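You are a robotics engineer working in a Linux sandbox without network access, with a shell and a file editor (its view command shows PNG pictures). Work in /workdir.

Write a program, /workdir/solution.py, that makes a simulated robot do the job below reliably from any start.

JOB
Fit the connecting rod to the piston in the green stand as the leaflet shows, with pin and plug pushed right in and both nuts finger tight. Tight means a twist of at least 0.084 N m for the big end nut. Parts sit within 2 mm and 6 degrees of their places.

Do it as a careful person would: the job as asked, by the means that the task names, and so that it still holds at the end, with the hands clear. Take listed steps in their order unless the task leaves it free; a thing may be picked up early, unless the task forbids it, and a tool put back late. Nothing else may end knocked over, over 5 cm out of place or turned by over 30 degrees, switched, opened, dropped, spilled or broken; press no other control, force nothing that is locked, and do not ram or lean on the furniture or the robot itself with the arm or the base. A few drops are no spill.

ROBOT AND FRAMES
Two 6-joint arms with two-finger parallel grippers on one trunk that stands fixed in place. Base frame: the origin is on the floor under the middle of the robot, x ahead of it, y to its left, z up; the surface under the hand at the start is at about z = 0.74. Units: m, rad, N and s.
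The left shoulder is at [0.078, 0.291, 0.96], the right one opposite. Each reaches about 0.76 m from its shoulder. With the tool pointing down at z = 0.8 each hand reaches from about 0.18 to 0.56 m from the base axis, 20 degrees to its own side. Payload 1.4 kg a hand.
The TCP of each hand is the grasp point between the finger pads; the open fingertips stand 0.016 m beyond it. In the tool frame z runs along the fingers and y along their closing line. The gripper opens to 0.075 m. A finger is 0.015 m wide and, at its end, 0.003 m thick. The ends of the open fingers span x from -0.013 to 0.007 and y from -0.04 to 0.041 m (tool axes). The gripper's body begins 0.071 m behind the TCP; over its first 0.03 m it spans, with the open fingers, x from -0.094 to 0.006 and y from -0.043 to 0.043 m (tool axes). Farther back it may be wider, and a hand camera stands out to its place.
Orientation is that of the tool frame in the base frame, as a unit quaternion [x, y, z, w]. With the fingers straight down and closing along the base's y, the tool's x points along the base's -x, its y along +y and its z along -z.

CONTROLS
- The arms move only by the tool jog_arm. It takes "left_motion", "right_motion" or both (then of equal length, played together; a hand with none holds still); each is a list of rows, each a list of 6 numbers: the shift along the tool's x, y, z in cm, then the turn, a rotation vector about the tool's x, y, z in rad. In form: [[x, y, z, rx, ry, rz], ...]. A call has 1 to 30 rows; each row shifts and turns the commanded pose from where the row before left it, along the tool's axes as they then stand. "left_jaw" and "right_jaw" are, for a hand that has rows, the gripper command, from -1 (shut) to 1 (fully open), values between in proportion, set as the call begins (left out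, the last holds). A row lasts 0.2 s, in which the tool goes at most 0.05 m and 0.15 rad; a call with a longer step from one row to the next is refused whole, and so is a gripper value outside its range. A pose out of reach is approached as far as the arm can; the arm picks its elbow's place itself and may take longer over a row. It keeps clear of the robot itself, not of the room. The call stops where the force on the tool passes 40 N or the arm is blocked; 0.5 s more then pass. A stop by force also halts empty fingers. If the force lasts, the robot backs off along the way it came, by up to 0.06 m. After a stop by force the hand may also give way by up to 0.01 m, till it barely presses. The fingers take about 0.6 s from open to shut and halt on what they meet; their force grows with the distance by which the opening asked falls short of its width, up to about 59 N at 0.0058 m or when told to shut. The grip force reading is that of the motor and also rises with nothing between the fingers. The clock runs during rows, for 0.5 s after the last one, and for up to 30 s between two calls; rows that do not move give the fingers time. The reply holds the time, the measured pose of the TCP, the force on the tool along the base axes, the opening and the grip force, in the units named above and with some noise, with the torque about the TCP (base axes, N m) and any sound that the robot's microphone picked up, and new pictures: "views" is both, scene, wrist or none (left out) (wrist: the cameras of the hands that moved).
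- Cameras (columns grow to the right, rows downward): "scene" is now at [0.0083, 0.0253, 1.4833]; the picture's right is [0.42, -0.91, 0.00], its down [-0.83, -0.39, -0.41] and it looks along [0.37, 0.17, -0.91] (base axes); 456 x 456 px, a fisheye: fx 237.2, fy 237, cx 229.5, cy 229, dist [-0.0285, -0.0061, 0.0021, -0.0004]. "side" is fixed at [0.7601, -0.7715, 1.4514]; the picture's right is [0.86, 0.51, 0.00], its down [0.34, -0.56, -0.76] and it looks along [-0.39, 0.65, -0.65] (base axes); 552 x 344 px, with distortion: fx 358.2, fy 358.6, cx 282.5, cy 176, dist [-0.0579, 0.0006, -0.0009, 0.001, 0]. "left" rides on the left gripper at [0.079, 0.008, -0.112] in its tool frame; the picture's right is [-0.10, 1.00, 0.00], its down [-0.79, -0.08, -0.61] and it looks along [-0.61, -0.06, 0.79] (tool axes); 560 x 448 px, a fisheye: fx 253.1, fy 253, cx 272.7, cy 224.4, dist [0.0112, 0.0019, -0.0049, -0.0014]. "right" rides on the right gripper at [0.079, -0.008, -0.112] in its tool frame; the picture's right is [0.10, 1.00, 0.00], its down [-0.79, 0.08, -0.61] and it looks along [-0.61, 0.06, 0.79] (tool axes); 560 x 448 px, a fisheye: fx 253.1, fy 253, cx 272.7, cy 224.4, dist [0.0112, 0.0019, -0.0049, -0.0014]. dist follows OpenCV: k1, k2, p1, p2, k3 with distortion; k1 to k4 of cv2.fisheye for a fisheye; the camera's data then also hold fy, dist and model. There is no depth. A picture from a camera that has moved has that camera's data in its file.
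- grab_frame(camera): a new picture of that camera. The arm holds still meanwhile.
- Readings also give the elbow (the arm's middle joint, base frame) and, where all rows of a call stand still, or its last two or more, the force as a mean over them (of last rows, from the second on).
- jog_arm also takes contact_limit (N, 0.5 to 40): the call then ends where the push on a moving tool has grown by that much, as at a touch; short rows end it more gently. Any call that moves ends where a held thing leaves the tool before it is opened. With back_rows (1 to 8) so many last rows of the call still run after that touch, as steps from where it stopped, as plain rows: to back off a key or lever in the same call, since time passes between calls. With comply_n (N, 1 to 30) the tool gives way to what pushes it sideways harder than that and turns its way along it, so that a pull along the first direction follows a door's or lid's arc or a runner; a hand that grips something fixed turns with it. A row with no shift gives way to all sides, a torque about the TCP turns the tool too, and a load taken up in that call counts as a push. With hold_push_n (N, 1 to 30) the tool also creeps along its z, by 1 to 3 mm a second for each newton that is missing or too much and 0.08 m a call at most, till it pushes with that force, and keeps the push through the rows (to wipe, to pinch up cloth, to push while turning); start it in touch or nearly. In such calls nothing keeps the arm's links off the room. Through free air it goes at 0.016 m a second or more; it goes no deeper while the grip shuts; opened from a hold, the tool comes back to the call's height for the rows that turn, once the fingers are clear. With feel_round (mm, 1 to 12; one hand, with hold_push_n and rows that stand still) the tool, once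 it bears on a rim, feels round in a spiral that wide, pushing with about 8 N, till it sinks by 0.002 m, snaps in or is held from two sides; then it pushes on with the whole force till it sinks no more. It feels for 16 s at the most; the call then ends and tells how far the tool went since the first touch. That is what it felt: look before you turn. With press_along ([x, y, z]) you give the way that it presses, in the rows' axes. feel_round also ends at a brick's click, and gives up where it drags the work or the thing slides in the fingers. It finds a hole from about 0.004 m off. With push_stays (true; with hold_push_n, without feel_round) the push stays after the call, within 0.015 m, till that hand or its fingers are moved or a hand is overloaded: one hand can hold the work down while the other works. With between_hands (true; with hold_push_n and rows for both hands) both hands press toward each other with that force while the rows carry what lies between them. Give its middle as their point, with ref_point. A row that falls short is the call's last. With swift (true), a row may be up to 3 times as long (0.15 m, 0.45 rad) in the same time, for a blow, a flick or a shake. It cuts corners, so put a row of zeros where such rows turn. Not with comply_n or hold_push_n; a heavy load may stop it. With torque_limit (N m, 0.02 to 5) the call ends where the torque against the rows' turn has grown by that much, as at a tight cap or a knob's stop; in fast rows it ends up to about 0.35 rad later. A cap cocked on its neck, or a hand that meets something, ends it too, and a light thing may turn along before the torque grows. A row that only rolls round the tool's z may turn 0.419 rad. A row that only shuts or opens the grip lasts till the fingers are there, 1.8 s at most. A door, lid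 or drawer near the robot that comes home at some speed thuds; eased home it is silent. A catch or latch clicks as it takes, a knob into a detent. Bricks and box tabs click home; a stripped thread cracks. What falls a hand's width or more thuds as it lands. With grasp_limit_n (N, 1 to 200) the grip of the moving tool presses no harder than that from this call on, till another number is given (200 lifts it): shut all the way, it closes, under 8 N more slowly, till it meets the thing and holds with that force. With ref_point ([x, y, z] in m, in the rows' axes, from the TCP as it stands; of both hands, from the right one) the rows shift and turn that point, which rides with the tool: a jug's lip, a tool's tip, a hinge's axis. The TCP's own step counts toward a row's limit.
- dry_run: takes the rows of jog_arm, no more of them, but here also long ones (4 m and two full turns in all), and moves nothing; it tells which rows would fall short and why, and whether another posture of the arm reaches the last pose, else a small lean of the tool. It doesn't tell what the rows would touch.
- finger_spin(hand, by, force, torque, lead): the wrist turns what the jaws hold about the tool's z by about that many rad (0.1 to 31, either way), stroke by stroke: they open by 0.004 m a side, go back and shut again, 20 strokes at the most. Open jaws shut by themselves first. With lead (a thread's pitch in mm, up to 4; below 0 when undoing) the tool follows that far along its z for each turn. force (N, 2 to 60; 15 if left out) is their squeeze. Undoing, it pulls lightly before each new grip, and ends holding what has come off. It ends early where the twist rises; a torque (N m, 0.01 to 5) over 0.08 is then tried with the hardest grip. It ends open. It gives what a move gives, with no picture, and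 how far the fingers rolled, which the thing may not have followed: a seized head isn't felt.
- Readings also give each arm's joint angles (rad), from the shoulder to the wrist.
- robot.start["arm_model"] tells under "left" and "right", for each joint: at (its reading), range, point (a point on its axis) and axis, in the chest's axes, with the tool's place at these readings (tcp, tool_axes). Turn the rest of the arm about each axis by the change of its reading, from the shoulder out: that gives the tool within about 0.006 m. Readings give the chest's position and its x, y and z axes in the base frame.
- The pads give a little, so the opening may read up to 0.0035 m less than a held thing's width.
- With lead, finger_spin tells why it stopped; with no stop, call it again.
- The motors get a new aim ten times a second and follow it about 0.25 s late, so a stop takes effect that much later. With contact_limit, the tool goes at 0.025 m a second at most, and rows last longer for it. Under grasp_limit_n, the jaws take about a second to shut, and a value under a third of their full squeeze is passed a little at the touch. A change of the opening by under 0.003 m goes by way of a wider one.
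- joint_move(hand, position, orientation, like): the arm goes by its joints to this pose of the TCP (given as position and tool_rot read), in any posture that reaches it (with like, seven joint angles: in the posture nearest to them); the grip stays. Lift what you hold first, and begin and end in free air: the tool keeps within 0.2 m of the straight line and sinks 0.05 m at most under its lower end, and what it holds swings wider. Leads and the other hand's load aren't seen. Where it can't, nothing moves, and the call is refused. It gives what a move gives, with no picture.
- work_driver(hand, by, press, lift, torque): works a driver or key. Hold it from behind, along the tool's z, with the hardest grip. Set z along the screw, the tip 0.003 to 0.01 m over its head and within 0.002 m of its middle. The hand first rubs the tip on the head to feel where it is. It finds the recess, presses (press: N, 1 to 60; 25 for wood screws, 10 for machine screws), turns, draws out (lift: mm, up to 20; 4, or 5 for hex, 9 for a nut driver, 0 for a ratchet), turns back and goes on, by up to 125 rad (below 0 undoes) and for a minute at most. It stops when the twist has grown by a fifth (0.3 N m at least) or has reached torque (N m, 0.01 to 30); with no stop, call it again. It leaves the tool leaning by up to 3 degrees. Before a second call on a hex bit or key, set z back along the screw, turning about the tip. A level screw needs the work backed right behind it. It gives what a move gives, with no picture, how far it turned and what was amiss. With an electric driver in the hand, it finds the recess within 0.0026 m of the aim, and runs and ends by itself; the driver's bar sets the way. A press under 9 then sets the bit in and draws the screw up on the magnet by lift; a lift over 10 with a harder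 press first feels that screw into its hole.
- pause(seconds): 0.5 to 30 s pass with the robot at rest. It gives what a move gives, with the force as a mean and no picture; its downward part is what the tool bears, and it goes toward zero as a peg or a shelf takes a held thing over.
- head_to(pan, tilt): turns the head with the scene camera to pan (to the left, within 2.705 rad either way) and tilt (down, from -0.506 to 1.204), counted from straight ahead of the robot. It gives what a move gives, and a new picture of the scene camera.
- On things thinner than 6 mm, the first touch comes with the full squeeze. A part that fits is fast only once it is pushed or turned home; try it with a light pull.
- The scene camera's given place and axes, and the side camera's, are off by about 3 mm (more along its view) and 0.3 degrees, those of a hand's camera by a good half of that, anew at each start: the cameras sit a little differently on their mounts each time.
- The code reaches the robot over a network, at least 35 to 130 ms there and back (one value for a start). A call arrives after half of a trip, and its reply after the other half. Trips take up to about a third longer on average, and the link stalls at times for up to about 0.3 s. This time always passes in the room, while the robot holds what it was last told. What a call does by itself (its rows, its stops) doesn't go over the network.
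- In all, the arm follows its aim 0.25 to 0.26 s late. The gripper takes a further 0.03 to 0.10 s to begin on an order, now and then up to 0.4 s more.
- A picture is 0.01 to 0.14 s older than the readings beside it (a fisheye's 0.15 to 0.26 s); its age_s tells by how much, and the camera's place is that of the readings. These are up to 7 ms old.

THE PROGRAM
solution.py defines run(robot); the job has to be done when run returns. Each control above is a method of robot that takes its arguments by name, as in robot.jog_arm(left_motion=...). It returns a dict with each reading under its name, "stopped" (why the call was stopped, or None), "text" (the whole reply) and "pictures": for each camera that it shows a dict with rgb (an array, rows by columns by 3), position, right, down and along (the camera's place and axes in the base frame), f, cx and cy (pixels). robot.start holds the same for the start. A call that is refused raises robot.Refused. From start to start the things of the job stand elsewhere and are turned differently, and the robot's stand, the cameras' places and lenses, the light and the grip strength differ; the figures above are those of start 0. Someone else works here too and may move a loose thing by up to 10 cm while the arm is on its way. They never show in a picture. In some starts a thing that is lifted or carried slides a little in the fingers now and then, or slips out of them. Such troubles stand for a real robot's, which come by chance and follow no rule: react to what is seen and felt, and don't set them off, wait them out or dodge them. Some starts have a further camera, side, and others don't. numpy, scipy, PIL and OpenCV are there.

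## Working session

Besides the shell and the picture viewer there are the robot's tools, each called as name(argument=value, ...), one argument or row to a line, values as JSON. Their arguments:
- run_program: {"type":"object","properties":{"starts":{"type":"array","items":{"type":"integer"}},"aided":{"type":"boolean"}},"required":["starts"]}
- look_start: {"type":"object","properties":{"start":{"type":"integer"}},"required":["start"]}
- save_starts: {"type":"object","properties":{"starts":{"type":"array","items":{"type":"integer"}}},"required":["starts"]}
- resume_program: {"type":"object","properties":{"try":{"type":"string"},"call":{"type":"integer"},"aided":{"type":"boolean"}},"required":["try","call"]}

Start 0 reads:
clock: 0.0
left_position: [0.2981, 0.1556, 0.981]
left_tool_rot: [0.003, 1.0, 0.004, 0.004]
left_ft_force: [0.0, 1.2, -0.2]
left_ft_torque: [0.0, -0.01, 0.0]
left_finger_gap: 0.075
left_finger_force: 0.1
left_joint angles: [0.48, 0.169, 0.0, 1.637, 1.333, 1.581, 0.475]
left_elbow: [0.1169, 0.2698, 1.22]
right_position: [0.2594, -0.4701, 0.9774]
right_tool_rot: [0.005, 1.0, -0.004, -0.003]
right_ft_force: [0.4, -0.2, 0.7]
right_ft_torque: [-0.01, 0.0, -0.05]
right_finger_gap: 0.075
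right_finger_force: 0.1
right_joint angles: [-0.606, 0.096, 0.0, 1.737, 1.309, 1.58, -0.595]
right_elbow: [0.0969, -0.3261, 1.223]
chest position: [-0.0001, -0.0, 0.9601]
chest axes: [[1.0, 0.0, 0.0], [0.0, 1.0, 0.0], [0.0, 0.0, 1.0]]
head pan, tilt: [0.436, 1.147]
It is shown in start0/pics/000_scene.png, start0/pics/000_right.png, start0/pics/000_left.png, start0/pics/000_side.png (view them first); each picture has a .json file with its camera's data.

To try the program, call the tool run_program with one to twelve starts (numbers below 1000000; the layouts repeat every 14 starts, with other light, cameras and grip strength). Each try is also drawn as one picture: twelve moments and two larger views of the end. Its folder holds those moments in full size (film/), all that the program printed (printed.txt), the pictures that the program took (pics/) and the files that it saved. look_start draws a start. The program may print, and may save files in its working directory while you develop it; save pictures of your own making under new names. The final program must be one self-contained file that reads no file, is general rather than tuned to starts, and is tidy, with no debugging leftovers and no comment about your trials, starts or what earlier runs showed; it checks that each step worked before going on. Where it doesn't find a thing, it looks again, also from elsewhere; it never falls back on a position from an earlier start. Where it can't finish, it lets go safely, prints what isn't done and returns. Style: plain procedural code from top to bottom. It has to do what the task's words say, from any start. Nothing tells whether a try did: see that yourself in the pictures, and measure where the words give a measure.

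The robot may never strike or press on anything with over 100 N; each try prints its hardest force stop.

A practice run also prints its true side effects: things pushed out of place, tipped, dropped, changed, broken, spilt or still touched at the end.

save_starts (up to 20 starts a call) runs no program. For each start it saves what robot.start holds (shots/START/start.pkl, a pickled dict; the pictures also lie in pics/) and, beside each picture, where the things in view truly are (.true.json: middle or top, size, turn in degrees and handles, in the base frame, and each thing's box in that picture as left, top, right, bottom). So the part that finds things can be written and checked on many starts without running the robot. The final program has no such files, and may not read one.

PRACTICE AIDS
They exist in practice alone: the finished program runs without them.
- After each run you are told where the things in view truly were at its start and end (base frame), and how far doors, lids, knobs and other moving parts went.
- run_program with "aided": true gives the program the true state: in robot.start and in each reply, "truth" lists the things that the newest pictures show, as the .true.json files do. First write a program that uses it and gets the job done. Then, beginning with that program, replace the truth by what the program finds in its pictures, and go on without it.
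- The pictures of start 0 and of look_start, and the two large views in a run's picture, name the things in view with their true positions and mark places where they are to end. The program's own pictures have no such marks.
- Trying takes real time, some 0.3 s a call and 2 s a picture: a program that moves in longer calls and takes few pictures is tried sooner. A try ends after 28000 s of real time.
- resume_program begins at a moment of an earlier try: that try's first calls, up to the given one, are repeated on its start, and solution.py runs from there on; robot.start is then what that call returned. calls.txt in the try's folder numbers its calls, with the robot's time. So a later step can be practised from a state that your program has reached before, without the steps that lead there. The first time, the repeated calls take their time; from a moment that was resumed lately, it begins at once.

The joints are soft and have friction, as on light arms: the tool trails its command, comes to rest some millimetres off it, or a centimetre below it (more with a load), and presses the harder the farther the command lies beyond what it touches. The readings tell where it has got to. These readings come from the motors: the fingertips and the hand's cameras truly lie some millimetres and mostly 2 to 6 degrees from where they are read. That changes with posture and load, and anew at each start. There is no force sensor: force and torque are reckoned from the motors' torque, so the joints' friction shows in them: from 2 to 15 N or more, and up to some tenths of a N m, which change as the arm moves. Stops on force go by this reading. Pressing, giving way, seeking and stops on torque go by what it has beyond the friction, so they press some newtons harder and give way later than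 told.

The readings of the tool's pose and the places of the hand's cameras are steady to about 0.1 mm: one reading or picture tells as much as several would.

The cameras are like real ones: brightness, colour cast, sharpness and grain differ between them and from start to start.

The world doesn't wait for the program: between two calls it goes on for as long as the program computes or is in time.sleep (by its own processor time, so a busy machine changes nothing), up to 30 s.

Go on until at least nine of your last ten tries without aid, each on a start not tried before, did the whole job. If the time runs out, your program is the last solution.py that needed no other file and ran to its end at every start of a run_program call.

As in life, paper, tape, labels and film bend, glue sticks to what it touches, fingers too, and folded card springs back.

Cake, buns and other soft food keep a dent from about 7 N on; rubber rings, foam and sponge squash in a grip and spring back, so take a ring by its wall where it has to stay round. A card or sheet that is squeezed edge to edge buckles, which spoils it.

```bash
cd /workdir; ls -laR . | head -50; nproc; free -g; python3 -c "import cv2, scipy, numpy; print(cv2.__version__, scipy.__version__, numpy.__version__)"; cat start0/pics/*.json
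```

```text
.:
total 16
drwxr-xr-x  4 agent agent 4096 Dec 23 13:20 .
drwxr-xr-x 22 root  root  4096 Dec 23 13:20 ..
drwxr-xr-x  2 agent agent 4096 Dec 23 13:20 pics
drwxr-xr-x  3 agent agent 4096 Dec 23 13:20 start0

./pics:
total 8
drwxr-xr-x 2 agent agent 4096 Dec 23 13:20 .
drwxr-xr-x 4 agent agent 4096 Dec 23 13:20 ..

./start0:
total 12
drwxr-xr-x 3 agent agent 4096 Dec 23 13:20 .
drwxr-xr-x 4 agent agent 4096 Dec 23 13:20 ..
drwxr-xr-x 2 agent agent 4096 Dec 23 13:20 pics

./start0/pics:
total 1220
drwxr-xr-x 2 agent agent   4096 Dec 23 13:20 .
drwxr-xr-x 3 agent agent   4096 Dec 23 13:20 ..
-rw-r--r-- 1 agent agent    275 Jan  1  1970 000_left.json
-rw-r--r-- 1 agent agent 315822 Jan  1  1970 000_left.png
-rw-r--r-- 1 agent agent    275 Jan  1  1970 000_right.json
-rw-r--r-- 1 agent agent 317938 Jan  1  1970 000_right.png
-rw-r--r-- 1 agent agent    275 Jan  1  1970 000_scene.json
-rw-r--r-- 1 agent agent 288081 Jan  1  1970 000_scene.png
-rw-r--r-- 1 agent agent    276 Jan  1  1970 000_side.json
-rw-r--r-- 1 agent agent 291222 Jan  1  1970 000_side.png
2
               total        used        free      shared  buff/cache   available
Mem:               3           0           3           0           0           3
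Swap:              0           0           0
4.12.0 1.16.1 2.3.5
{"position": [0.2184, 0.1634, 1.0936], "right": [0.1024, 0.9947, 0.011], "down": [0.7837, -0.0875, 0.6149], "along": [0.6126, -0.0544, -0.7885], "f": 253.1, "cx": 272.7, "cy": 224.4, "fy": 253.0, "dist": [0.0112, 0.0019, -0.0049, -0.0014], "model": "fisheye", "age_s": 0.237}{"position": [0.1813, -0.4766, 1.091], "right": [-0.0865, 0.9962, -0.0045], "down": [0.792, 0.0715, 0.6065], "along": [0.6044, 0.0488, -0.7952], "f": 253.1, "cx": 272.7, "cy": 224.4, "fy": 253.0, "dist": [0.0112, 0.0019, -0.0049, -0.0014], "model": "fisheye", "age_s": 0.181}{"position": [0.0083, 0.0253, 1.4833], "right": [0.4226, -0.9063, 0.0], "down": [-0.8258, -0.385, -0.4121], "along": [0.3735, 0.1741, -0.9111], "f": 237.2, "cx": 229.5, "cy": 229.0, "fy": 237.0, "dist": [-0.0285, -0.0061, 0.0021, -0.0004], "model": "fisheye", "age_s": 0.169}{"position": [0.7601, -0.7715, 1.4514], "right": [0.8577, 0.5141, 0.0], "down": [0.3359, -0.5604, -0.7571], "along": [-0.3892, 0.6494, -0.6533], "f": 358.2, "cx": 282.5, "cy": 176.0, "fy": 358.6, "dist": [-0.0579, 0.0006, -0.0009, 0.001, 0], "model": "radial", "age_s": 0.091}
```

View /workdir/start0/pics/000_scene.png

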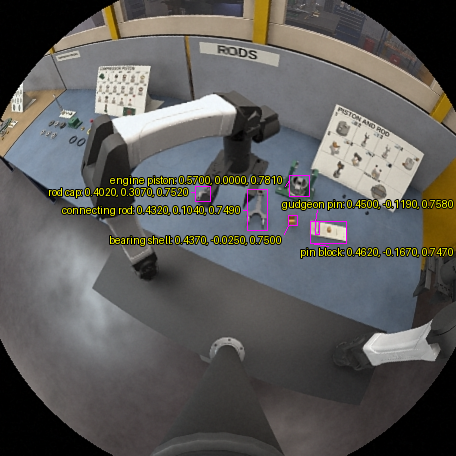

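View /workdir/start0/pics/000_right.png

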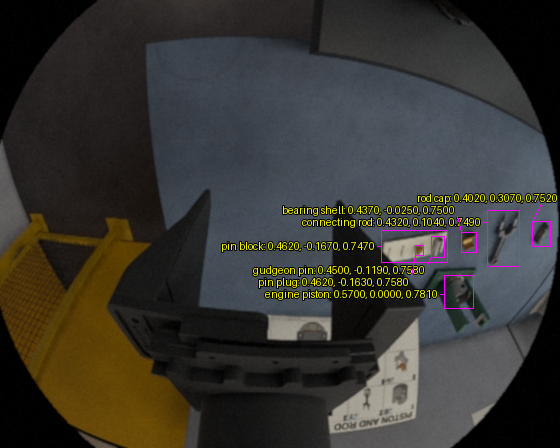

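View /workdir/start0/pics/000_left.png

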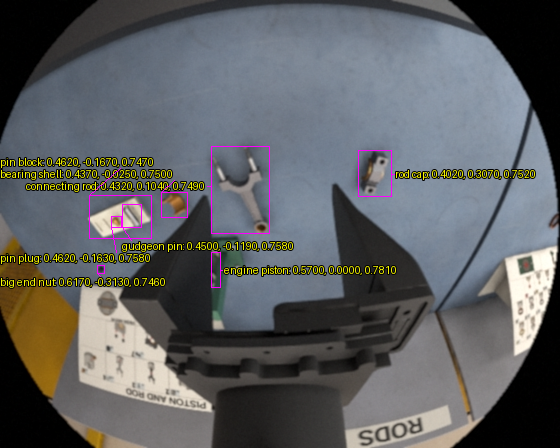

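View /workdir/start0/pics/000_side.png

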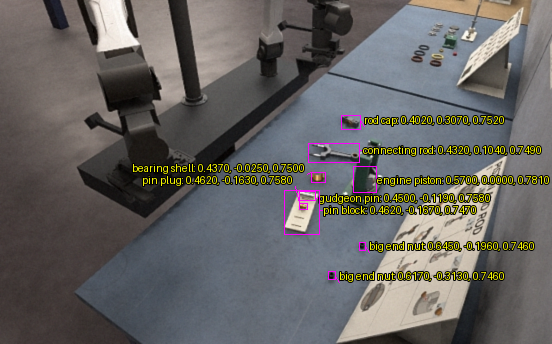

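save_starts(
  starts=[0,1,2,3,4,5,6,7,8,9,10,11,12,13,14,15,16,17,18,19],
)

```text
shots/0: start.pkl, pics/000_scene.true.json, pics/000_right.true.json, pics/000_left.true.json, pics/000_side.true.json
shots/1: start.pkl, pics/000_scene.true.json, pics/000_right.true.json, pics/000_left.true.json, pics/000_side.true.json
shots/2: start.pkl, pics/000_scene.true.json, pics/000_right.true.json, pics/000_left.true.json, pics/000_side.true.json
shots/3: start.pkl, pics/000_scene.true.json, pics/000_right.true.json, pics/000_left.true.json, pics/000_side.true.json
shots/4: start.pkl, pics/000_scene.true.json, pics/000_right.true.json, pics/000_left.true.json, pics/000_side.true.json
shots/5: start.pkl, pics/000_scene.true.json, pics/000_right.true.json, pics/000_left.true.json, pics/000_side.true.json
shots/6: start.pkl, pics/000_scene.true.json, pics/000_right.true.json, pics/000_left.true.json, pics/000_side.true.json
shots/7: start.pkl, pics/000_scene.true.json, pics/000_right.true.json, pics/000_left.true.json, pics/000_side.true.json
shots/8: start.pkl, pics/000_scene.true.json, pics/000_right.true.json, pics/000_left.true.json, pics/000_side.true.json
shots/9: start.pkl, pics/000_scene.true.json, pics/000_right.true.json, pics/000_left.true.json, pics/000_side.true.json
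shots/10: start.pkl, pics/000_scene.true.json, pics/000_right.true.json, pics/000_left.true.json, pics/000_side.true.json
shots/11: start.pkl, pics/000_scene.true.json, pics/000_right.true.json, pics/000_left.true.json, pics/000_side.true.json
shots/12: start.pkl, pics/000_scene.true.json, pics/000_right.true.json, pics/000_left.true.json, pics/000_side.true.json
shots/13: start.pkl, pics/000_scene.true.json, pics/000_right.true.json, pics/000_left.true.json, pics/000_side.true.json
shots/14: start.pkl, pics/000_scene.true.json, pics/000_right.true.json, pics/000_left.true.json, pics/000_side.true.json
shots/15: start.pkl, pics/000_scene.true.json, pics/000_right.true.json, pics/000_left.true.json, pics/000_side.true.json
shots/16: start.pkl, pics/000_scene.true.json, pics/000_right.true.json, pics/000_left.true.json, pics/000_side.true.json
shots/17: start.pkl, pics/000_scene.true.json, pics/000_right.true.json, pics/000_left.true.json, pics/000_side.true.json
shots/18: start.pkl, pics/000_scene.true.json, pics/000_right.true.json, pics/000_left.true.json, pics/000_side.true.json
shots/19: start.pkl, pics/000_scene.true.json, pics/000_right.true.json, pics/000_left.true.json, pics/000_side.true.json
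```

```bash
cd /workdir; ls -R shots/0; cat shots/0/pics/000_side.true.json; python3 -c "
import pickle
d=pickle.load(open('shots/0/start.pkl','rb'))
for k,v in d.items():
    if k=='pictures':
        for c,p in v.items(): print(c,{a:(b if a!='rgb' else b.shape) for a,b in p.items()})
    else: print(k,repr(v))
"
```

```text
shots/0:
pics
start.pkl

shots/0/pics:
000_left.json
000_left.png
000_left.true.json
000_right.json
000_right.png
000_right.true.json
000_scene.json
000_scene.png
000_scene.true.json
000_side.json
000_side.png
000_side.true.json
{"time_s": 0.0, "things": [{"name": "connecting rod", "centre": [0.432, 0.104, 0.749], "size": [0.066, 0.019, 0.158], "yaw": -76.0, "tilt": 90, "foot_top_z": [0.74, 0.759], "box": [308, 143, 359, 162]}, {"name": "gudgeon pin", "centre": [0.45, -0.119, 0.758], "size": [0.016, 0.016, 0.041], "yaw": -76.0, "tilt": 90, "foot_top_z": [0.75, 0.766], "box": [299, 191, 315, 200]}, {"name": "pin plug", "centre": [0.462, -0.163, 0.758], "size": [0.016, 0.016, 0.02], "yaw": -76.0, "tilt": 90, "foot_top_z": [0.749, 0.766], "box": [299, 203, 307, 209]}, {"name": "bearing shell", "centre": [0.437, -0.025, 0.75], "size": [0.04, 0.025, 0.02], "yaw": 27.0, "tilt": 0, "foot_top_z": [0.74, 0.76], "box": [311, 172, 325, 182]}, {"name": "rod cap", "centre": [0.402, 0.307, 0.752], "size": [0.066, 0.019, 0.024], "yaw": -13.0, "tilt": 0, "foot_top_z": [0.74, 0.764], "box": [341, 115, 360, 129]}, {"name": "big end nut", "centre": [0.645, -0.196, 0.746], "size": [0.013, 0.015, 0.013], "yaw": 20.0, "tilt": 0, "foot_top_z": [0.74, 0.753], "box": [359, 242, 365, 250]}, {"name": "big end nut", "centre": [0.617, -0.313, 0.746], "size": [0.013, 0.015, 0.013], "yaw": 2.0, "tilt": 0, "foot_top_z": [0.74, 0.753], "box": [328, 271, 335, 279]}, {"name": "engine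 piston", "centre": [0.57, 0.0, 0.781], "size": [0.06, 0.06, 0.054], "yaw": -90.0, "tilt": 0, "foot_top_z": [0.754, 0.808], "box": [353, 166, 376, 192]}, {"name": "pin block", "centre": [0.462, -0.167, 0.747], "size": [0.146, 0.056, 0.014], "yaw": -76.0, "tilt": 0, "foot_top_z": [0.74, 0.754], "box": [284, 190, 319, 234]}]}stopped None
text 'clock: 0.0\nleft_position: [0.2981, 0.1556, 0.981]\nleft_tool_rot: [0.003, 1.0, 0.004, 0.004]\nleft_ft_force: [0.0, 1.2, -0.2]\nleft_ft_torque: [0.0, -0.01, 0.0]\nleft_finger_gap: 0.075\nleft_finger_force: 0.1\nleft_joint angles: [0.48, 0.169, 0.0, 1.637, 1.333, 1.581, 0.475]\nleft_elbow: [0.1169, 0.2698, 1.22]\nright_position: [0.2594, -0.4701, 0.9774]\nright_tool_rot: [0.005, 1.0, -0.004, -0.003]\nright_ft_force: [0.4, -0.2, 0.7]\nright_ft_torque: [-0.01, 0.0, -0.05]\nright_finger_gap: 0.075\nright_finger_force: 0.1\nright_joint angles: [-0.606, 0.096, 0.0, 1.737, 1.309, 1.58, -0.595]\nright_elbow: [0.0969, -0.3261, 1.223]\nchest position: [-0.0001, -0.0, 0.9601]\nchest axes: [[1.0, 0.0, 0.0], [0.0, 1.0, 0.0], [0.0, 0.0, 1.0]]\nhead pan, tilt: [0.436, 1.147]'
clock 0.0
left_position [0.2981, 0.1556, 0.981]
left_tool_rot [0.003, 1.0, 0.004, 0.004]
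left_ft_force [0.0, 1.2, -0.2]
left_ft_torque [0.0, -0.01, 0.0]
left_finger_gap 0.075
left_finger_force 0.1
left_joint angles [0.48, 0.169, 0.0, 1.637, 1.333, 1.581, 0.475]
left_elbow [0.1169, 0.2698, 1.22]
right_position [0.2594, -0.4701, 0.9774]
right_tool_rot [0.005, 1.0, -0.004, -0.003]
right_ft_force [0.4, -0.2, 0.7]
right_ft_torque [-0.01, 0.0, -0.05]
right_finger_gap 0.075
right_finger_force 0.1
right_joint angles [-0.606, 0.096, 0.0, 1.737, 1.309, 1.58, -0.595]
right_elbow [0.0969, -0.3261, 1.223]
chest position [-0.0001, -0.0, 0.9601]
chest axes [[1.0, 0.0, 0.0], [0.0, 1.0, 0.0], [0.0, 0.0, 1.0]]
head pan, tilt [0.436, 1.147]
scene {'position': array([0.0083, 0.0253, 1.4833]), 'right': array([ 0.4226, -0.9063,  0.    ]), 'down': array([-0.8258, -0.385 , -0.4121]), 'along': array([ 0.3735,  0.1741, -0.9111]), 'f': 237.2, 'cx': 229.5, 'cy': 229.0, 'fy': 237.0, 'dist': array([-0.0285, -0.0061,  0.0021, -0.0004]), 'model': 'fisheye', 'age_s': 0.169, 'rgb': (456, 456, 3)}
right {'position': array([ 0.1813, -0.4766,  1.091 ]), 'right': array([-0.0865,  0.9962, -0.0045]), 'down': array([0.792 , 0.0715, 0.6065]), 'along': array([ 0.6044,  0.0488, -0.7952]), 'f': 253.1, 'cx': 272.7, 'cy': 224.4, 'fy': 253.0, 'dist': array([ 0.0112,  0.0019, -0.0049, -0.0014]), 'model': 'fisheye', 'age_s': 0.181, 'rgb': (448, 560, 3)}
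left {'position': array([0.2184, 0.1634, 1.0936]), 'right': array([0.1024, 0.9947, 0.011 ]), 'down': array([ 0.7837, -0.0875,  0.6149]), 'along': array([ 0.6126, -0.0544, -0.7885]), 'f': 253.1, 'cx': 272.7, 'cy': 224.4, 'fy': 253.0, 'dist': array([ 0.0112,  0.0019, -0.0049, -0.0014]), 'model': 'fisheye', 'age_s': 0.237, 'rgb': (448, 560, 3)}
side {'position': array([ 0.7601, -0.7715,  1.4514]), 'right': array([0.8577, 0.5141, 0.    ]), 'down': array([ 0.3359, -0.5604, -0.7571]), 'along': array([-0.3892,  0.6494, -0.6533]), 'f': 358.2, 'cx': 282.5, 'cy': 176.0, 'fy': 358.6, 'dist': array([-0.0579,  0.0006, -0.0009,  0.001 ,  0.    ]), 'model': 'radial', 'age_s': 0.091, 'rgb': (344, 552, 3)}
arm_model {'left': {'at': [0.47927, 0.16877, 0.0, 1.63747, 1.33396, 1.58162, 0.47473], 'range': [[-2.58309, 3.01942], [-1.53589, 2.05949], [0.0, 0.0], [0.03491, 3.05433], [-1.53589, 1.53589], [0.03491, 3.10669], [-2.05949, 2.05949]], 'point': [[0.06, 0.3, -0.0409], [0.0777, 0.2908, 0.0], [0.0777, 0.2908, 0.0], [0.1171, 0.2703, 0.2603], [0.3409, 0.154, 0.2615], [0.376, 0.1357, 0.1875], [0.3412, 0.1543, 0.1522]], 'axis': [[0.0, 0.0, -1.0], [0.4612, 0.8873, 0.0], [0.0, 0.0, 0.0], [0.4612, 0.8873, 0.0], [0.4612, 0.8873, 0.0], [0.8873, -0.4612, 0.0016], [-0.0064, -0.0089, 0.9999]], 'slides': [False, False, False, False, False, False, False], 'tcp': [0.298, 0.1556, 0.0209], 'tool_axes': [[-1.0, 0.0047, -0.0063], [0.0047, 1.0, 0.0089], [0.0064, 0.0089, -0.9999]]}, 'right': {'at': [-0.60633, 0.09617, 0.0, 1.73643, 1.30935, 1.57917, -0.59551], 'range': [[-2.58309, 3.01942], [-1.53589, 2.05949], [0.0, 0.0], [0.03491, 3.05433], [-1.53589, 1.53589], [0.03491, 3.10669], [-2.05949, 2.05949]], 'point': [[0.06, -0.3, -0.0409], [0.0764, -0.3114, 0.0], [0.0764, -0.3114, 0.0], [0.0973, -0.3258, 0.2628],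 [0.3045, -0.4695, 0.2573], [0.3369, -0.4921, 0.1833], [0.3043, -0.4698, 0.148]], 'axis': [[0.0, 0.0, 1.0], [0.5699, 0.8217, 0.0], [0.0, 0.0, 0.0], [0.5699, 0.8217, 0.0], [0.5699, 0.8217, 0.0], [-0.8217, 0.5699, 0.0002], [-0.005, -0.0068, -1.0]], 'slides': [False, False, False, False, False, False, False], 'tcp': [0.2596, -0.4702, 0.0173], 'tool_axes': [[-0.9999, 0.0109, 0.0049], [0.0109, 0.9999, -0.0068], [-0.005, -0.0068, -1.0]]}}
```

```bash
cd /workdir; python3 -c "
import json,glob,pickle
for s in range(20):
    d=pickle.load(open(f'shots/{s}/start.pkl','rb'))
    print('---',s,list(d['pictures']),d['left_position'],d['right_position'],d['chest position'],d['head pan, tilt'], d['pictures']['scene']['position'], d['pictures']['scene']['f'],d['pictures']['left']['f'],d['pictures']['scene']['rgb'].shape,d['pictures']['left']['rgb'].shape, d['pictures'].get('side',{}).get('position'))
    seen=set()
    for f in sorted(glob.glob(f'shots/{s}/pics/*.true.json')):
        for t in json.load(open(f))['things']:
            k=(t['name'],tuple(t['centre']))
            if k in seen: continue
            seen.add(k)
    L=[]
    for f in sorted(glob.glob(f'shots/{s}/pics/*.true.json')):
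        for t in json.load(open(f))['things']:
            k=(t['name'],tuple(t['centre']))
            if k in seen:
                seen.remove(k); L.append(t)
    for t in sorted(L,key=lambda t:t['name']): print('   ',t['name'],t['centre'],t['size'],t['yaw'],t['tilt'],t['foot_top_z'])
"
```

```text
--- 0 ['scene', 'right', 'left', 'side'] [0.2981, 0.1556, 0.981] [0.2594, -0.4701, 0.9774] [-0.0001, -0.0, 0.9601] [0.436, 1.147] [0.0083 0.0253 1.4833] 237.2 253.1 (456, 456, 3) (448, 560, 3) [ 0.7601 -0.7715  1.4514]
    bearing shell [0.437, -0.025, 0.75] [0.04, 0.025, 0.02] 27.0 0 [0.74, 0.76]
    big end nut [0.645, -0.196, 0.746] [0.013, 0.015, 0.013] 20.0 0 [0.74, 0.753]
    big end nut [0.617, -0.313, 0.746] [0.013, 0.015, 0.013] 2.0 0 [0.74, 0.753]
    connecting rod [0.432, 0.104, 0.749] [0.066, 0.019, 0.158] -76.0 90 [0.74, 0.759]
    engine piston [0.57, 0.0, 0.781] [0.06, 0.06, 0.054] -90.0 0 [0.754, 0.808]
    gudgeon pin [0.45, -0.119, 0.758] [0.016, 0.016, 0.041] -76.0 90 [0.75, 0.766]
    pin block [0.462, -0.167, 0.747] [0.146, 0.056, 0.014] -76.0 0 [0.74, 0.754]
    pin plug [0.462, -0.163, 0.758] [0.016, 0.016, 0.02] -76.0 90 [0.749, 0.766]
    rod cap [0.402, 0.307, 0.752] [0.066, 0.019, 0.024] -13.0 0 [0.74, 0.764]
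--- 1 ['scene', 'right', 'left', 'side'] [0.3061, 0.1273, 0.9818] [0.2902, -0.1609, 0.9812] [-0.0001, 0.0, 0.9601] [-0.183, 0.724] [ 0.0365 -0.0153  1.514 ] 237.2 253.1 (456, 456, 3) (448, 560, 3) [ 0.7062 -0.1403  1.8019]
    bearing shell [0.626, 0.074, 0.75] [0.04, 0.025, 0.02] 19.0 11 [0.737, 0.764]
    big end nut [0.684, -0.016, 0.746] [0.013, 0.015, 0.013] 102.0 0 [0.74, 0.753]
    big end nut [0.504, -0.106, 0.746] [0.013, 0.015, 0.013] -47.0 0 [0.74, 0.753]
    connecting rod [0.581, 0.2, 0.749] [0.066, 0.019, 0.158] -121.0 90 [0.74, 0.759]
    engine piston [0.57, 0.0, 0.781] [0.06, 0.06, 0.054] -90.0 0 [0.754, 0.808]
    gudgeon pin [0.436, -0.129, 0.758] [0.016, 0.016, 0.041] -91.0 90 [0.75, 0.766]
    pin block [0.435, -0.179, 0.747] [0.146, 0.056, 0.014] -91.0 0 [0.74, 0.754]
    pin plug [0.437, -0.174, 0.758] [0.016, 0.016, 0.02] -91.0 90 [0.749, 0.766]
    rod cap [0.429, -0.03, 0.752] [0.066, 0.019, 0.024] 163.0 0 [0.74, 0.764]
--- 2 ['scene', 'right', 'left', 'side'] [0.3261, 0.2252, 0.981] [0.2651, -0.0538, 0.9815] [0.0001, -0.0, 0.9601] [-0.113, 1.004] [ 0.023  -0.0079  1.4925] 237.2 253.1 (456, 456, 3) (448, 560, 3) [ 0.2953 -0.5999  1.5636]
    bearing shell [0.309, 0.02, 0.75] [0.04, 0.025, 0.02] -62.0 0 [0.74, 0.76]
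    big end nut [0.551, -0.01, 0.746] [0.013, 0.015, 0.013] -55.0 0 [0.74, 0.753]
    big end nut [0.621, -0.073, 0.746] [0.013, 0.015, 0.013] 149.0 0 [0.74, 0.753]
    connecting rod [0.411, 0.254, 0.749] [0.066, 0.019, 0.158] -76.0 90 [0.74, 0.759]
    engine piston [0.57, 0.1, 0.781] [0.06, 0.06, 0.054] -90.0 0 [0.754, 0.808]
    gudgeon pin [0.365, -0.002, 0.758] [0.016, 0.016, 0.041] -65.0 90 [0.75, 0.766]
    pin block [0.386, -0.047, 0.747] [0.146, 0.056, 0.014] -65.0 0 [0.74, 0.754]
    pin plug [0.385, -0.043, 0.758] [0.016, 0.016, 0.02] -65.0 90 [0.749, 0.766]
    rod cap [0.493, 0.14, 0.752] [0.066, 0.019, 0.024] 133.0 0 [0.74, 0.764]
--- 3 ['scene', 'right', 'left', 'side'] [0.3169, 0.348, 0.9774] [0.157, -0.5392, 1.0013] [-0.0, -0.0002, 0.9601] [-0.332, 1.201] [ 0.0069 -0.0182  1.4802] 237.2 253.1 (456, 456, 3) (448, 560, 3) [0.4776 0.3931 1.7523]
    bearing shell [0.489, -0.236, 0.75] [0.04, 0.025, 0.02] 116.0 0 [0.74, 0.76]
    big end nut [0.576, -0.457, 0.746] [0.013, 0.015, 0.013] -133.0 0 [0.74, 0.753]
    big end nut [0.506, -0.475, 0.746] [0.013, 0.015, 0.013] 134.0 0 [0.74, 0.753]
    connecting rod [0.7, -0.204, 0.749] [0.066, 0.019, 0.158] -167.0 90 [0.74, 0.759]
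    gudgeon pin [0.424, -0.385, 0.758] [0.016, 0.016, 0.041] -151.0 90 [0.75, 0.766]
    leaflet [0.482, -0.719, 0.873] [0.42, 0.193, 0.265] -131.0 0 [0.74, 1.005]
    pin block [0.381, -0.409, 0.747] [0.146, 0.056, 0.014] -151.0 0 [0.74, 0.754]
    pin plug [0.385, -0.408, 0.758] [0.016, 0.016, 0.02] -151.0 90 [0.749, 0.766]
    rod cap [0.523, -0.075, 0.752] [0.066, 0.019, 0.024] -8.0 0 [0.74, 0.764]
--- 4 ['scene', 'right', 'left', 'side'] [0.2731, 0.2848, 0.9808] [0.3072, -0.3782, 0.9777] [0.0001, 0.0, 0.96] [0.005, 1.201] [9.9000e-03 3.0000e-04 1.4802e+00] 237.2 253.1 (456, 456, 3) (448, 560, 3) [ 0.9115 -0.5041  1.6529]
    bearing shell [0.482, 0.218, 0.75] [0.04, 0.025, 0.02] 19.0 0 [0.74, 0.76]
    big end nut [0.719, 0.219, 0.746] [0.013, 0.015, 0.013] 84.0 0 [0.74, 0.753]
    big end nut [0.683, 0.078, 0.746] [0.013, 0.015, 0.013] -76.0 0 [0.74, 0.753]
    connecting rod [0.368, 0.232, 0.749] [0.066, 0.019, 0.158] -36.0 90 [0.74, 0.759]
    engine piston [0.545, 0.262, 0.781] [0.06, 0.06, 0.054] -45.0 0 [0.754, 0.808]
    gudgeon pin [0.422, 0.086, 0.758] [0.016, 0.016, 0.041] -33.0 90 [0.75, 0.766]
    pin block [0.464, 0.059, 0.747] [0.146, 0.056, 0.014] -33.0 0 [0.74, 0.754]
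    pin plug [0.461, 0.062, 0.758] [0.016, 0.016, 0.02] -33.0 90 [0.749, 0.766]
    rod cap [0.573, 0.408, 0.752] [0.066, 0.019, 0.024] -13.0 0 [0.74, 0.764]
--- 5 ['scene', 'right', 'left', 'side'] [0.2599, 0.466, 0.9787] [0.2963, -0.1498, 0.9811] [0.0001, -0.0, 0.96] [0.353, 0.698] [0.0338 0.0294 1.5163] 237.2 253.1 (456, 456, 3) (448, 560, 3) [0.1686 0.6527 1.6184]
    bearing shell [0.423, -0.322, 0.75] [0.04, 0.025, 0.02] -19.0 0 [0.74, 0.76]
    big end nut [0.493, -0.285, 0.746] [0.013, 0.015, 0.013] -155.0 0 [0.74, 0.753]
    connecting rod [0.53, 0.142, 0.749] [0.066, 0.019, 0.158] -72.0 90 [0.74, 0.759]
    engine piston [0.57, 0.0, 0.781] [0.06, 0.06, 0.054] -90.0 0 [0.754, 0.808]
    gudgeon pin [0.436, -0.085, 0.758] [0.016, 0.016, 0.041] -87.0 90 [0.75, 0.766]
    pin block [0.439, -0.134, 0.747] [0.146, 0.056, 0.014] -87.0 0 [0.74, 0.754]
    pin plug [0.44, -0.13, 0.758] [0.016, 0.016, 0.02] -87.0 90 [0.749, 0.766]
    rod cap [0.59, 0.316, 0.752] [0.066, 0.019, 0.024] -42.0 0 [0.74, 0.764]
--- 6 ['scene', 'right', 'left', 'side'] [0.274, 0.4456, 0.9781] [0.2479, -0.4771, 0.9788] [-0.0002, -0.0002, 0.9601] [-0.56, 1.201] [ 1.4000e-03 -2.9700e-02  1.4801e+00] 237.2 253.1 (456, 456, 3) (448, 560, 3) [ 0.5426 -0.8713  1.3984]
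    bearing shell [0.515, -0.25, 0.75] [0.04, 0.025, 0.02] 51.0 0 [0.74, 0.76]
    big end nut [0.58, -0.169, 0.746] [0.013, 0.015, 0.013] -106.0 0 [0.74, 0.753]
    big end nut [0.629, -0.317, 0.746] [0.013, 0.015, 0.013] 149.0 0 [0.74, 0.753]
    connecting rod [0.565, 0.215, 0.749] [0.066, 0.019, 0.158] -83.0 90 [0.74, 0.759]
    gudgeon pin [0.475, -0.112, 0.758] [0.016, 0.016, 0.041] -64.0 90 [0.75, 0.766]
    pin plug [0.496, -0.152, 0.758] [0.016, 0.016, 0.02] -64.0 90 [0.749, 0.766]
    rod cap [0.469, 0.036, 0.752] [0.066, 0.019, 0.024] 44.0 0 [0.74, 0.764]
--- 7 ['scene', 'right', 'left', 'side'] [0.2897, 0.1674, 0.9812] [0.2854, -0.4309, 0.9779] [0.0, 0.0, 0.96] [-0.127, 0.949] [ 0.0261 -0.0092  1.4964] 237.2 253.1 (456, 456, 3) (448, 560, 3) [ 0.3349 -0.3525  1.7484]
    bearing shell [0.523, 0.087, 0.75] [0.04, 0.025, 0.02] 61.0 0 [0.74, 0.76]
    big end nut [0.608, 0.025, 0.746] [0.013, 0.015, 0.013] 167.0 0 [0.74, 0.753]
    big end nut [0.669, -0.094, 0.746] [0.013, 0.015, 0.013] 72.0 0 [0.74, 0.753]
    connecting rod [0.487, 0.26, 0.749] [0.066, 0.019, 0.158] -97.0 90 [0.74, 0.759]
    engine piston [0.62, 0.15, 0.781] [0.06, 0.06, 0.054] -90.0 0 [0.754, 0.808]
    gudgeon pin [0.457, -0.018, 0.758] [0.016, 0.016, 0.041] -60.0 90 [0.75, 0.766]
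    pin block [0.482, -0.061, 0.747] [0.146, 0.056, 0.014] -60.0 0 [0.74, 0.754]
    pin plug [0.481, -0.056, 0.758] [0.016, 0.016, 0.02] -60.0 90 [0.749, 0.766]
    rod cap [0.437, 0.156, 0.752] [0.066, 0.019, 0.024] -84.0 0 [0.74, 0.764]
--- 8 ['scene', 'right', 'left', 'side'] [0.3192, 0.1032, 0.9813] [0.2509, -0.4789, 0.9783] [0.0001, -0.0002, 0.96] [0.6, 1.086] [0.0069 0.0362 1.487 ] 237.2 253.1 (456, 456, 3) (448, 560, 3) [ 0.3632 -0.7139  1.5859]
    bearing shell [0.503, -0.012, 0.75] [0.04, 0.025, 0.02] -164.0 0 [0.74, 0.76]
    big end nut [0.568, -0.135, 0.746] [0.013, 0.015, 0.013] 93.0 0 [0.74, 0.753]
    big end nut [0.546, -0.205, 0.746] [0.013, 0.015, 0.013] -139.0 0 [0.74, 0.753]
    connecting rod [0.507, 0.19, 0.749] [0.066, 0.019, 0.158] -105.0 90 [0.74, 0.759]
    engine piston [0.57, 0.0, 0.781] [0.06, 0.06, 0.054] -90.0 0 [0.754, 0.808]
    gudgeon pin [0.447, -0.136, 0.758] [0.016, 0.016, 0.041] -128.0 90 [0.75, 0.766]
    pin block [0.417, -0.175, 0.747] [0.146, 0.056, 0.014] -128.0 0 [0.74, 0.754]
    pin plug [0.42, -0.173, 0.758] [0.016, 0.016, 0.02] -128.0 90 [0.749, 0.766]
    rod cap [0.404, -0.006, 0.752] [0.066, 0.019, 0.024] -28.0 0 [0.74, 0.764]
--- 9 ['scene', 'right', 'left', 'side'] [0.2861, 0.1687, 1.0158] [0.2812, -0.4402, 0.9782] [0.0002, -0.0, 0.9599] [0.232, 0.639] [0.0388 0.02   1.5213] 237.2 253.1 (456, 456, 3) (448, 560, 3) [ 0.0881 -0.5166  1.7224]
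    bearing shell [0.484, -0.006, 0.75] [0.04, 0.025, 0.02] -88.0 0 [0.74, 0.76]
    big end nut [0.523, -0.089, 0.746] [0.013, 0.015, 0.013] -86.0 0 [0.74, 0.753]
    big end nut [0.521, -0.161, 0.746] [0.013, 0.015, 0.013] -56.0 0 [0.74, 0.753]
    connecting rod [0.668, 0.229, 0.749] [0.066, 0.019, 0.158] -100.0 90 [0.74, 0.759]
    engine piston [0.57, 0.1, 0.781] [0.06, 0.06, 0.054] -90.0 0 [0.754, 0.808]
    gudgeon pin [0.347, -0.01, 0.758] [0.016, 0.016, 0.041] -74.0 90 [0.75, 0.766]
    pin block [0.361, -0.058, 0.747] [0.146, 0.056, 0.014] -74.0 0 [0.74, 0.754]
    pin plug [0.361, -0.053, 0.758] [0.016, 0.016, 0.02] -74.0 90 [0.749, 0.766]
    rod cap [0.454, 0.188, 0.752] [0.066, 0.019, 0.024] -21.0 0 [0.74, 0.764]
--- 10 ['scene', 'right', 'left', 'side'] [0.3115, 0.1133, 0.9828] [0.259, -0.4653, 0.9799] [0.0001, -0.0, 0.9599] [-0.243, 0.84] [ 0.0304 -0.0189  1.5047] 237.2 253.1 (456, 456, 3) (448, 560, 3) [ 0.1745 -0.6607  1.7223]
    bearing shell [0.539, -0.11, 0.75] [0.04, 0.025, 0.02] -47.0 0 [0.74, 0.76]
    big end nut [0.62, -0.187, 0.746] [0.013, 0.015, 0.013] 132.0 0 [0.74, 0.753]
    big end nut [0.556, -0.237, 0.746] [0.013, 0.015, 0.013] -108.0 0 [0.74, 0.753]
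    connecting rod [0.459, 0.091, 0.749] [0.066, 0.019, 0.158] -107.0 90 [0.74, 0.759]
    engine piston [0.62, -0.05, 0.781] [0.06, 0.06, 0.054] -90.0 0 [0.754, 0.808]
    gudgeon pin [0.407, -0.115, 0.758] [0.016, 0.016, 0.041] -79.0 90 [0.75, 0.766]
    pin block [0.417, -0.163, 0.747] [0.146, 0.056, 0.014] -79.0 0 [0.74, 0.754]
    pin plug [0.418, -0.159, 0.758] [0.016, 0.016, 0.02] -79.0 90 [0.749, 0.766]
    rod cap [0.54, 0.319, 0.752] [0.066, 0.019, 0.024] -155.0 0 [0.74, 0.764]
--- 11 ['scene', 'right', 'left', 'side'] [0.2557, 0.4748, 0.9778] [0.2719, -0.4535, 0.9792] [-0.0001, -0.0001, 0.96] [-0.127, 0.648] [ 0.0402 -0.0109  1.5207] 237.2 253.1 (456, 456, 3) (448, 560, 3) [ 0.1246 -0.474   1.6946]
    bearing shell [0.55, -0.166, 0.75] [0.04, 0.025, 0.02] 14.0 0 [0.74, 0.76]
    big end nut [0.638, -0.143, 0.746] [0.013, 0.015, 0.013] 31.0 0 [0.74, 0.753]
    big end nut [0.517, -0.16, 0.746] [0.013, 0.015, 0.013] 56.0 0 [0.74, 0.753]
    connecting rod [0.543, 0.168, 0.749] [0.066, 0.019, 0.158] -82.0 90 [0.74, 0.759]
    gudgeon pin [0.41, -0.054, 0.758] [0.016, 0.016, 0.041] -70.0 90 [0.75, 0.766]
    pin plug [0.427, -0.095, 0.758] [0.016, 0.016, 0.02] -70.0 90 [0.749, 0.766]
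    rod cap [0.689, 0.225, 0.752] [0.066, 0.019, 0.024] 160.0 0 [0.74, 0.764]
--- 12 ['scene', 'right', 'left', 'side'] [0.2688, 0.4522, 0.9779] [0.36, -0.2151, 0.9811] [-0.0, -0.0, 0.9599] [-0.201, 1.154] [ 0.0122 -0.0119  1.4829] 237.2 253.1 (456, 456, 3) (448, 560, 3) [-0.0133 -0.8703  1.1927]
    bearing shell [0.415, -0.068, 0.75] [0.04, 0.025, 0.02] -116.0 0 [0.74, 0.76]
    big end nut [0.56, -0.156, 0.746] [0.013, 0.015, 0.013] 80.0 0 [0.74, 0.753]
    big end nut [0.598, -0.167, 0.746] [0.013, 0.015, 0.013] 117.0 0 [0.74, 0.753]
    connecting rod [0.551, 0.184, 0.749] [0.066, 0.019, 0.158] -114.0 90 [0.74, 0.759]
    engine piston [0.57, 0.0, 0.781] [0.06, 0.06, 0.054] -90.0 0 [0.754, 0.808]
    gudgeon pin [0.533, -0.217, 0.758] [0.016, 0.016, 0.041] -107.0 90 [0.75, 0.766]
    leaflet [0.767, -0.306, 0.873] [0.42, 0.193, 0.265] -83.0 0 [0.74, 1.005]
    pin block [0.519, -0.265, 0.747] [0.146, 0.056, 0.014] -107.0 0 [0.74, 0.754]
    pin plug [0.521, -0.261, 0.758] [0.016, 0.016, 0.02] -107.0 90 [0.749, 0.766]
    rod cap [0.404, 0.123, 0.752] [0.066, 0.019, 0.024] 48.0 0 [0.74, 0.764]
--- 13 ['scene', 'right', 'left', 'side'] [0.3114, 0.1136, 0.9817] [0.2702, -0.4565, 0.9786] [0.0001, -0.0002, 0.96] [0.375, 0.836] [0.0274 0.029  1.5049] 237.2 253.1 (456, 456, 3) (448, 560, 3) [ 0.729  -0.8445  1.4152]
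    bearing shell [0.625, -0.162, 0.75] [0.04, 0.025, 0.02] -13.0 0 [0.74, 0.76]
    big end nut [0.516, -0.149, 0.746] [0.013, 0.015, 0.013] -162.0 0 [0.74, 0.753]
    big end nut [0.523, -0.211, 0.746] [0.013, 0.015, 0.013] -138.0 0 [0.74, 0.753]
    connecting rod [0.623, 0.21, 0.749] [0.066, 0.019, 0.158] -65.0 90 [0.74, 0.759]
    engine piston [0.57, 0.0, 0.781] [0.06, 0.06, 0.054] -90.0 0 [0.754, 0.808]
    gudgeon pin [0.445, -0.099, 0.758] [0.016, 0.016, 0.041] -122.0 90 [0.75, 0.766]
    pin block [0.418, -0.141, 0.747] [0.146, 0.056, 0.014] -122.0 0 [0.74, 0.754]
    pin plug [0.422, -0.138, 0.758] [0.016, 0.016, 0.02] -122.0 90 [0.749, 0.766]
    rod cap [0.4, 0.241, 0.752] [0.066, 0.019, 0.024] 17.0 0 [0.74, 0.764]
--- 14 ['scene', 'right', 'left', 'side'] [0.2997, 0.1423, 0.9811] [0.2574, -0.4683, 0.9781] [0.0002, 0.0, 0.96] [-0.405, 1.127] [ 0.0103 -0.0241  1.4845] 237.2 253.1 (456, 456, 3) (448, 560, 3) [ 0.2843 -0.6402  1.6559]
    bearing shell [0.437, -0.025, 0.75] [0.04, 0.025, 0.02] 27.0 0 [0.74, 0.76]
    big end nut [0.645, -0.196, 0.746] [0.013, 0.015, 0.013] 20.0 0 [0.74, 0.753]
    big end nut [0.617, -0.313, 0.746] [0.013, 0.015, 0.013] 2.0 0 [0.74, 0.753]
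    connecting rod [0.432, 0.104, 0.749] [0.066, 0.019, 0.158] -76.0 90 [0.74, 0.759]
    engine piston [0.57, 0.0, 0.781] [0.06, 0.06, 0.054] -90.0 0 [0.754, 0.808]
    gudgeon pin [0.45, -0.119, 0.758] [0.016, 0.016, 0.041] -76.0 90 [0.75, 0.766]
    pin block [0.462, -0.167, 0.747] [0.146, 0.056, 0.014] -76.0 0 [0.74, 0.754]
    pin plug [0.462, -0.163, 0.758] [0.016, 0.016, 0.02] -76.0 90 [0.749, 0.766]
    rod cap [0.402, 0.307, 0.752] [0.066, 0.019, 0.024] -13.0 0 [0.74, 0.764]
--- 15 ['scene', 'right', 'left', 'side'] [0.3072, 0.1372, 0.9841] [0.3091, -0.1224, 0.9813] [0.0, -0.0, 0.96] [0.319, 0.66] [0.0361 0.0271 1.5196] 237.2 253.1 (456, 456, 3) (448, 560, 3) [0.1003 0.7213 1.175 ]
    bearing shell [0.626, 0.074, 0.75] [0.04, 0.025, 0.02] 19.0 11 [0.737, 0.764]
    big end nut [0.684, -0.016, 0.746] [0.013, 0.015, 0.013] 102.0 0 [0.74, 0.753]
    big end nut [0.504, -0.106, 0.746] [0.013, 0.015, 0.013] -47.0 0 [0.74, 0.753]
    connecting rod [0.581, 0.2, 0.749] [0.066, 0.019, 0.158] -121.0 90 [0.74, 0.759]
    engine piston [0.57, 0.0, 0.781] [0.06, 0.06, 0.054] -90.0 0 [0.754, 0.808]
    gudgeon pin [0.436, -0.129, 0.758] [0.016, 0.016, 0.041] -91.0 90 [0.75, 0.766]
    pin block [0.435, -0.179, 0.747] [0.146, 0.056, 0.014] -91.0 0 [0.74, 0.754]
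    pin plug [0.437, -0.174, 0.758] [0.016, 0.016, 0.02] -91.0 90 [0.749, 0.766]
    rod cap [0.429, -0.03, 0.752] [0.066, 0.019, 0.024] 163.0 0 [0.74, 0.764]
--- 16 ['scene', 'right', 'left', 'side'] [0.3178, 0.2388, 0.9815] [0.2552, -0.0935, 1.0217] [-0.0001, -0.0, 0.96] [-0.215, 1.201] [ 0.0086 -0.012   1.4801] 237.2 253.1 (456, 456, 3) (448, 560, 3) [ 0.2194 -0.6663  1.47  ]
    bearing shell [0.309, 0.02, 0.75] [0.04, 0.025, 0.02] -62.0 0 [0.74, 0.76]
    big end nut [0.551, -0.01, 0.746] [0.013, 0.015, 0.013] -55.0 0 [0.74, 0.753]
    big end nut [0.621, -0.073, 0.746] [0.013, 0.015, 0.013] 149.0 0 [0.74, 0.753]
    connecting rod [0.411, 0.254, 0.749] [0.066, 0.019, 0.158] -76.0 90 [0.74, 0.759]
    engine piston [0.57, 0.1, 0.781] [0.06, 0.06, 0.054] -90.0 0 [0.754, 0.808]
    gudgeon pin [0.365, -0.002, 0.758] [0.016, 0.016, 0.041] -65.0 90 [0.75, 0.766]
    pin block [0.386, -0.047, 0.747] [0.146, 0.056, 0.014] -65.0 0 [0.74, 0.754]
    pin plug [0.385, -0.043, 0.758] [0.016, 0.016, 0.02] -65.0 90 [0.749, 0.766]
    rod cap [0.493, 0.14, 0.752] [0.066, 0.019, 0.024] 133.0 0 [0.74, 0.764]
--- 17 ['scene', 'right', 'left', 'side'] [0.3164, 0.3476, 0.9778] [0.157, -0.5373, 0.9804] [-0.0001, -0.0, 0.96] [0.096, 1.084] [0.018  0.0061 1.4871] 237.2 253.1 (456, 456, 3) (448, 560, 3) [0.4151 0.6297 1.5215]
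    bearing shell [0.489, -0.236, 0.75] [0.04, 0.025, 0.02] 116.0 0 [0.74, 0.76]
    big end nut [0.576, -0.457, 0.746] [0.013, 0.015, 0.013] -133.0 0 [0.74, 0.753]
    big end nut [0.506, -0.475, 0.746] [0.013, 0.015, 0.013] 134.0 0 [0.74, 0.753]
    connecting rod [0.7, -0.204, 0.749] [0.066, 0.019, 0.158] -167.0 90 [0.74, 0.759]
    gudgeon pin [0.424, -0.385, 0.758] [0.016, 0.016, 0.041] -151.0 90 [0.75, 0.766]
    leaflet [0.482, -0.719, 0.873] [0.42, 0.193, 0.265] -131.0 0 [0.74, 1.005]
    pin block [0.381, -0.409, 0.747] [0.146, 0.056, 0.014] -151.0 0 [0.74, 0.754]
    pin plug [0.385, -0.408, 0.758] [0.016, 0.016, 0.02] -151.0 90 [0.749, 0.766]
    rod cap [0.523, -0.075, 0.752] [0.066, 0.019, 0.024] -8.0 0 [0.74, 0.764]
--- 18 ['scene', 'right', 'left', 'side'] [0.2652, 0.2901, 0.9808] [0.3074, -0.3769, 0.978] [-0.0001, -0.0, 0.9601] [0.88, 1.201] [-0.0103  0.0431  1.4802] 237.2 253.1 (456, 456, 3) (448, 560, 3) [ 0.7625 -0.7684  1.4684]
    bearing shell [0.482, 0.218, 0.75] [0.04, 0.025, 0.02] 20.0 0 [0.74, 0.76]
    big end nut [0.719, 0.22, 0.746] [0.013, 0.015, 0.013] 84.0 0 [0.74, 0.753]
    big end nut [0.683, 0.078, 0.746] [0.013, 0.015, 0.013] -76.0 0 [0.74, 0.753]
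    connecting rod [0.368, 0.232, 0.749] [0.066, 0.019, 0.158] -36.0 90 [0.74, 0.759]
    engine piston [0.544, 0.262, 0.781] [0.06, 0.06, 0.054] -45.0 0 [0.754, 0.808]
    gudgeon pin [0.422, 0.086, 0.758] [0.016, 0.016, 0.041] -33.0 90 [0.75, 0.766]
    pin block [0.464, 0.059, 0.747] [0.146, 0.056, 0.014] -33.0 0 [0.74, 0.754]
    pin plug [0.461, 0.062, 0.758] [0.016, 0.016, 0.02] -33.0 90 [0.749, 0.766]
    rod cap [0.572, 0.408, 0.752] [0.066, 0.019, 0.024] -13.0 0 [0.74, 0.764]
--- 19 ['scene', 'right', 'left', 'side'] [0.2611, 0.4674, 0.9789] [0.2645, -0.4589, 0.9801] [0.0001, -0.0001, 0.9601] [-0.07, 1.079] [ 0.0184 -0.0044  1.4875] 237.2 253.1 (456, 456, 3) (448, 560, 3) [0.1477 0.571  1.6811]
    bearing shell [0.423, -0.322, 0.75] [0.04, 0.025, 0.02] -19.0 0 [0.74, 0.76]
    big end nut [0.644, -0.079, 0.746] [0.013, 0.015, 0.013] -97.0 0 [0.74, 0.753]
    big end nut [0.493, -0.285, 0.746] [0.013, 0.015, 0.013] -155.0 0 [0.74, 0.753]
    connecting rod [0.53, 0.142, 0.749] [0.066, 0.019, 0.158] -72.0 90 [0.74, 0.759]
    gudgeon pin [0.436, -0.085, 0.758] [0.016, 0.016, 0.041] -87.0 90 [0.75, 0.766]
    pin block [0.439, -0.134, 0.747] [0.146, 0.056, 0.014] -87.0 0 [0.74, 0.754]
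    pin plug [0.44, -0.13, 0.758] [0.016, 0.016, 0.02] -87.0 90 [0.749, 0.766]
    rod cap [0.59, 0.316, 0.752] [0.066, 0.019, 0.024] -42.0 0 [0.74, 0.764]
```

```bash
cd /workdir; mkdir -p v; python3 -c "
import pickle,cv2,numpy as np
ims=[]
for s in range(14):
    d=pickle.load(open(f'shots/{s}/start.pkl','rb'))
    im=d['pictures']['scene']['rgb'][:,:,::-1]
    im=cv2.resize(im,(456,456))
    cv2.putText(im,str(s),(5,20),0,0.7,(0,255,255),2)
    ims.append(im[:340])
ims+= [np.zeros_like(ims[0])]*2
cv2.imwrite('v/scenes.png',np.vstack([np.hstack(ims[i*4:i*4+4]) for i in range(4)]))
d=pickle.load(open(f'shots/0/start.pkl','rb'))
im=d['pictures']['scene']['rgb'][:,:,::-1]
cv2.imwrite('v/s0.png',cv2.resize(im[90:260,180:440],None,fx=5,fy=5,interpolation=cv2.INTER_CUBIC))
"
```

```text
(no output)
```

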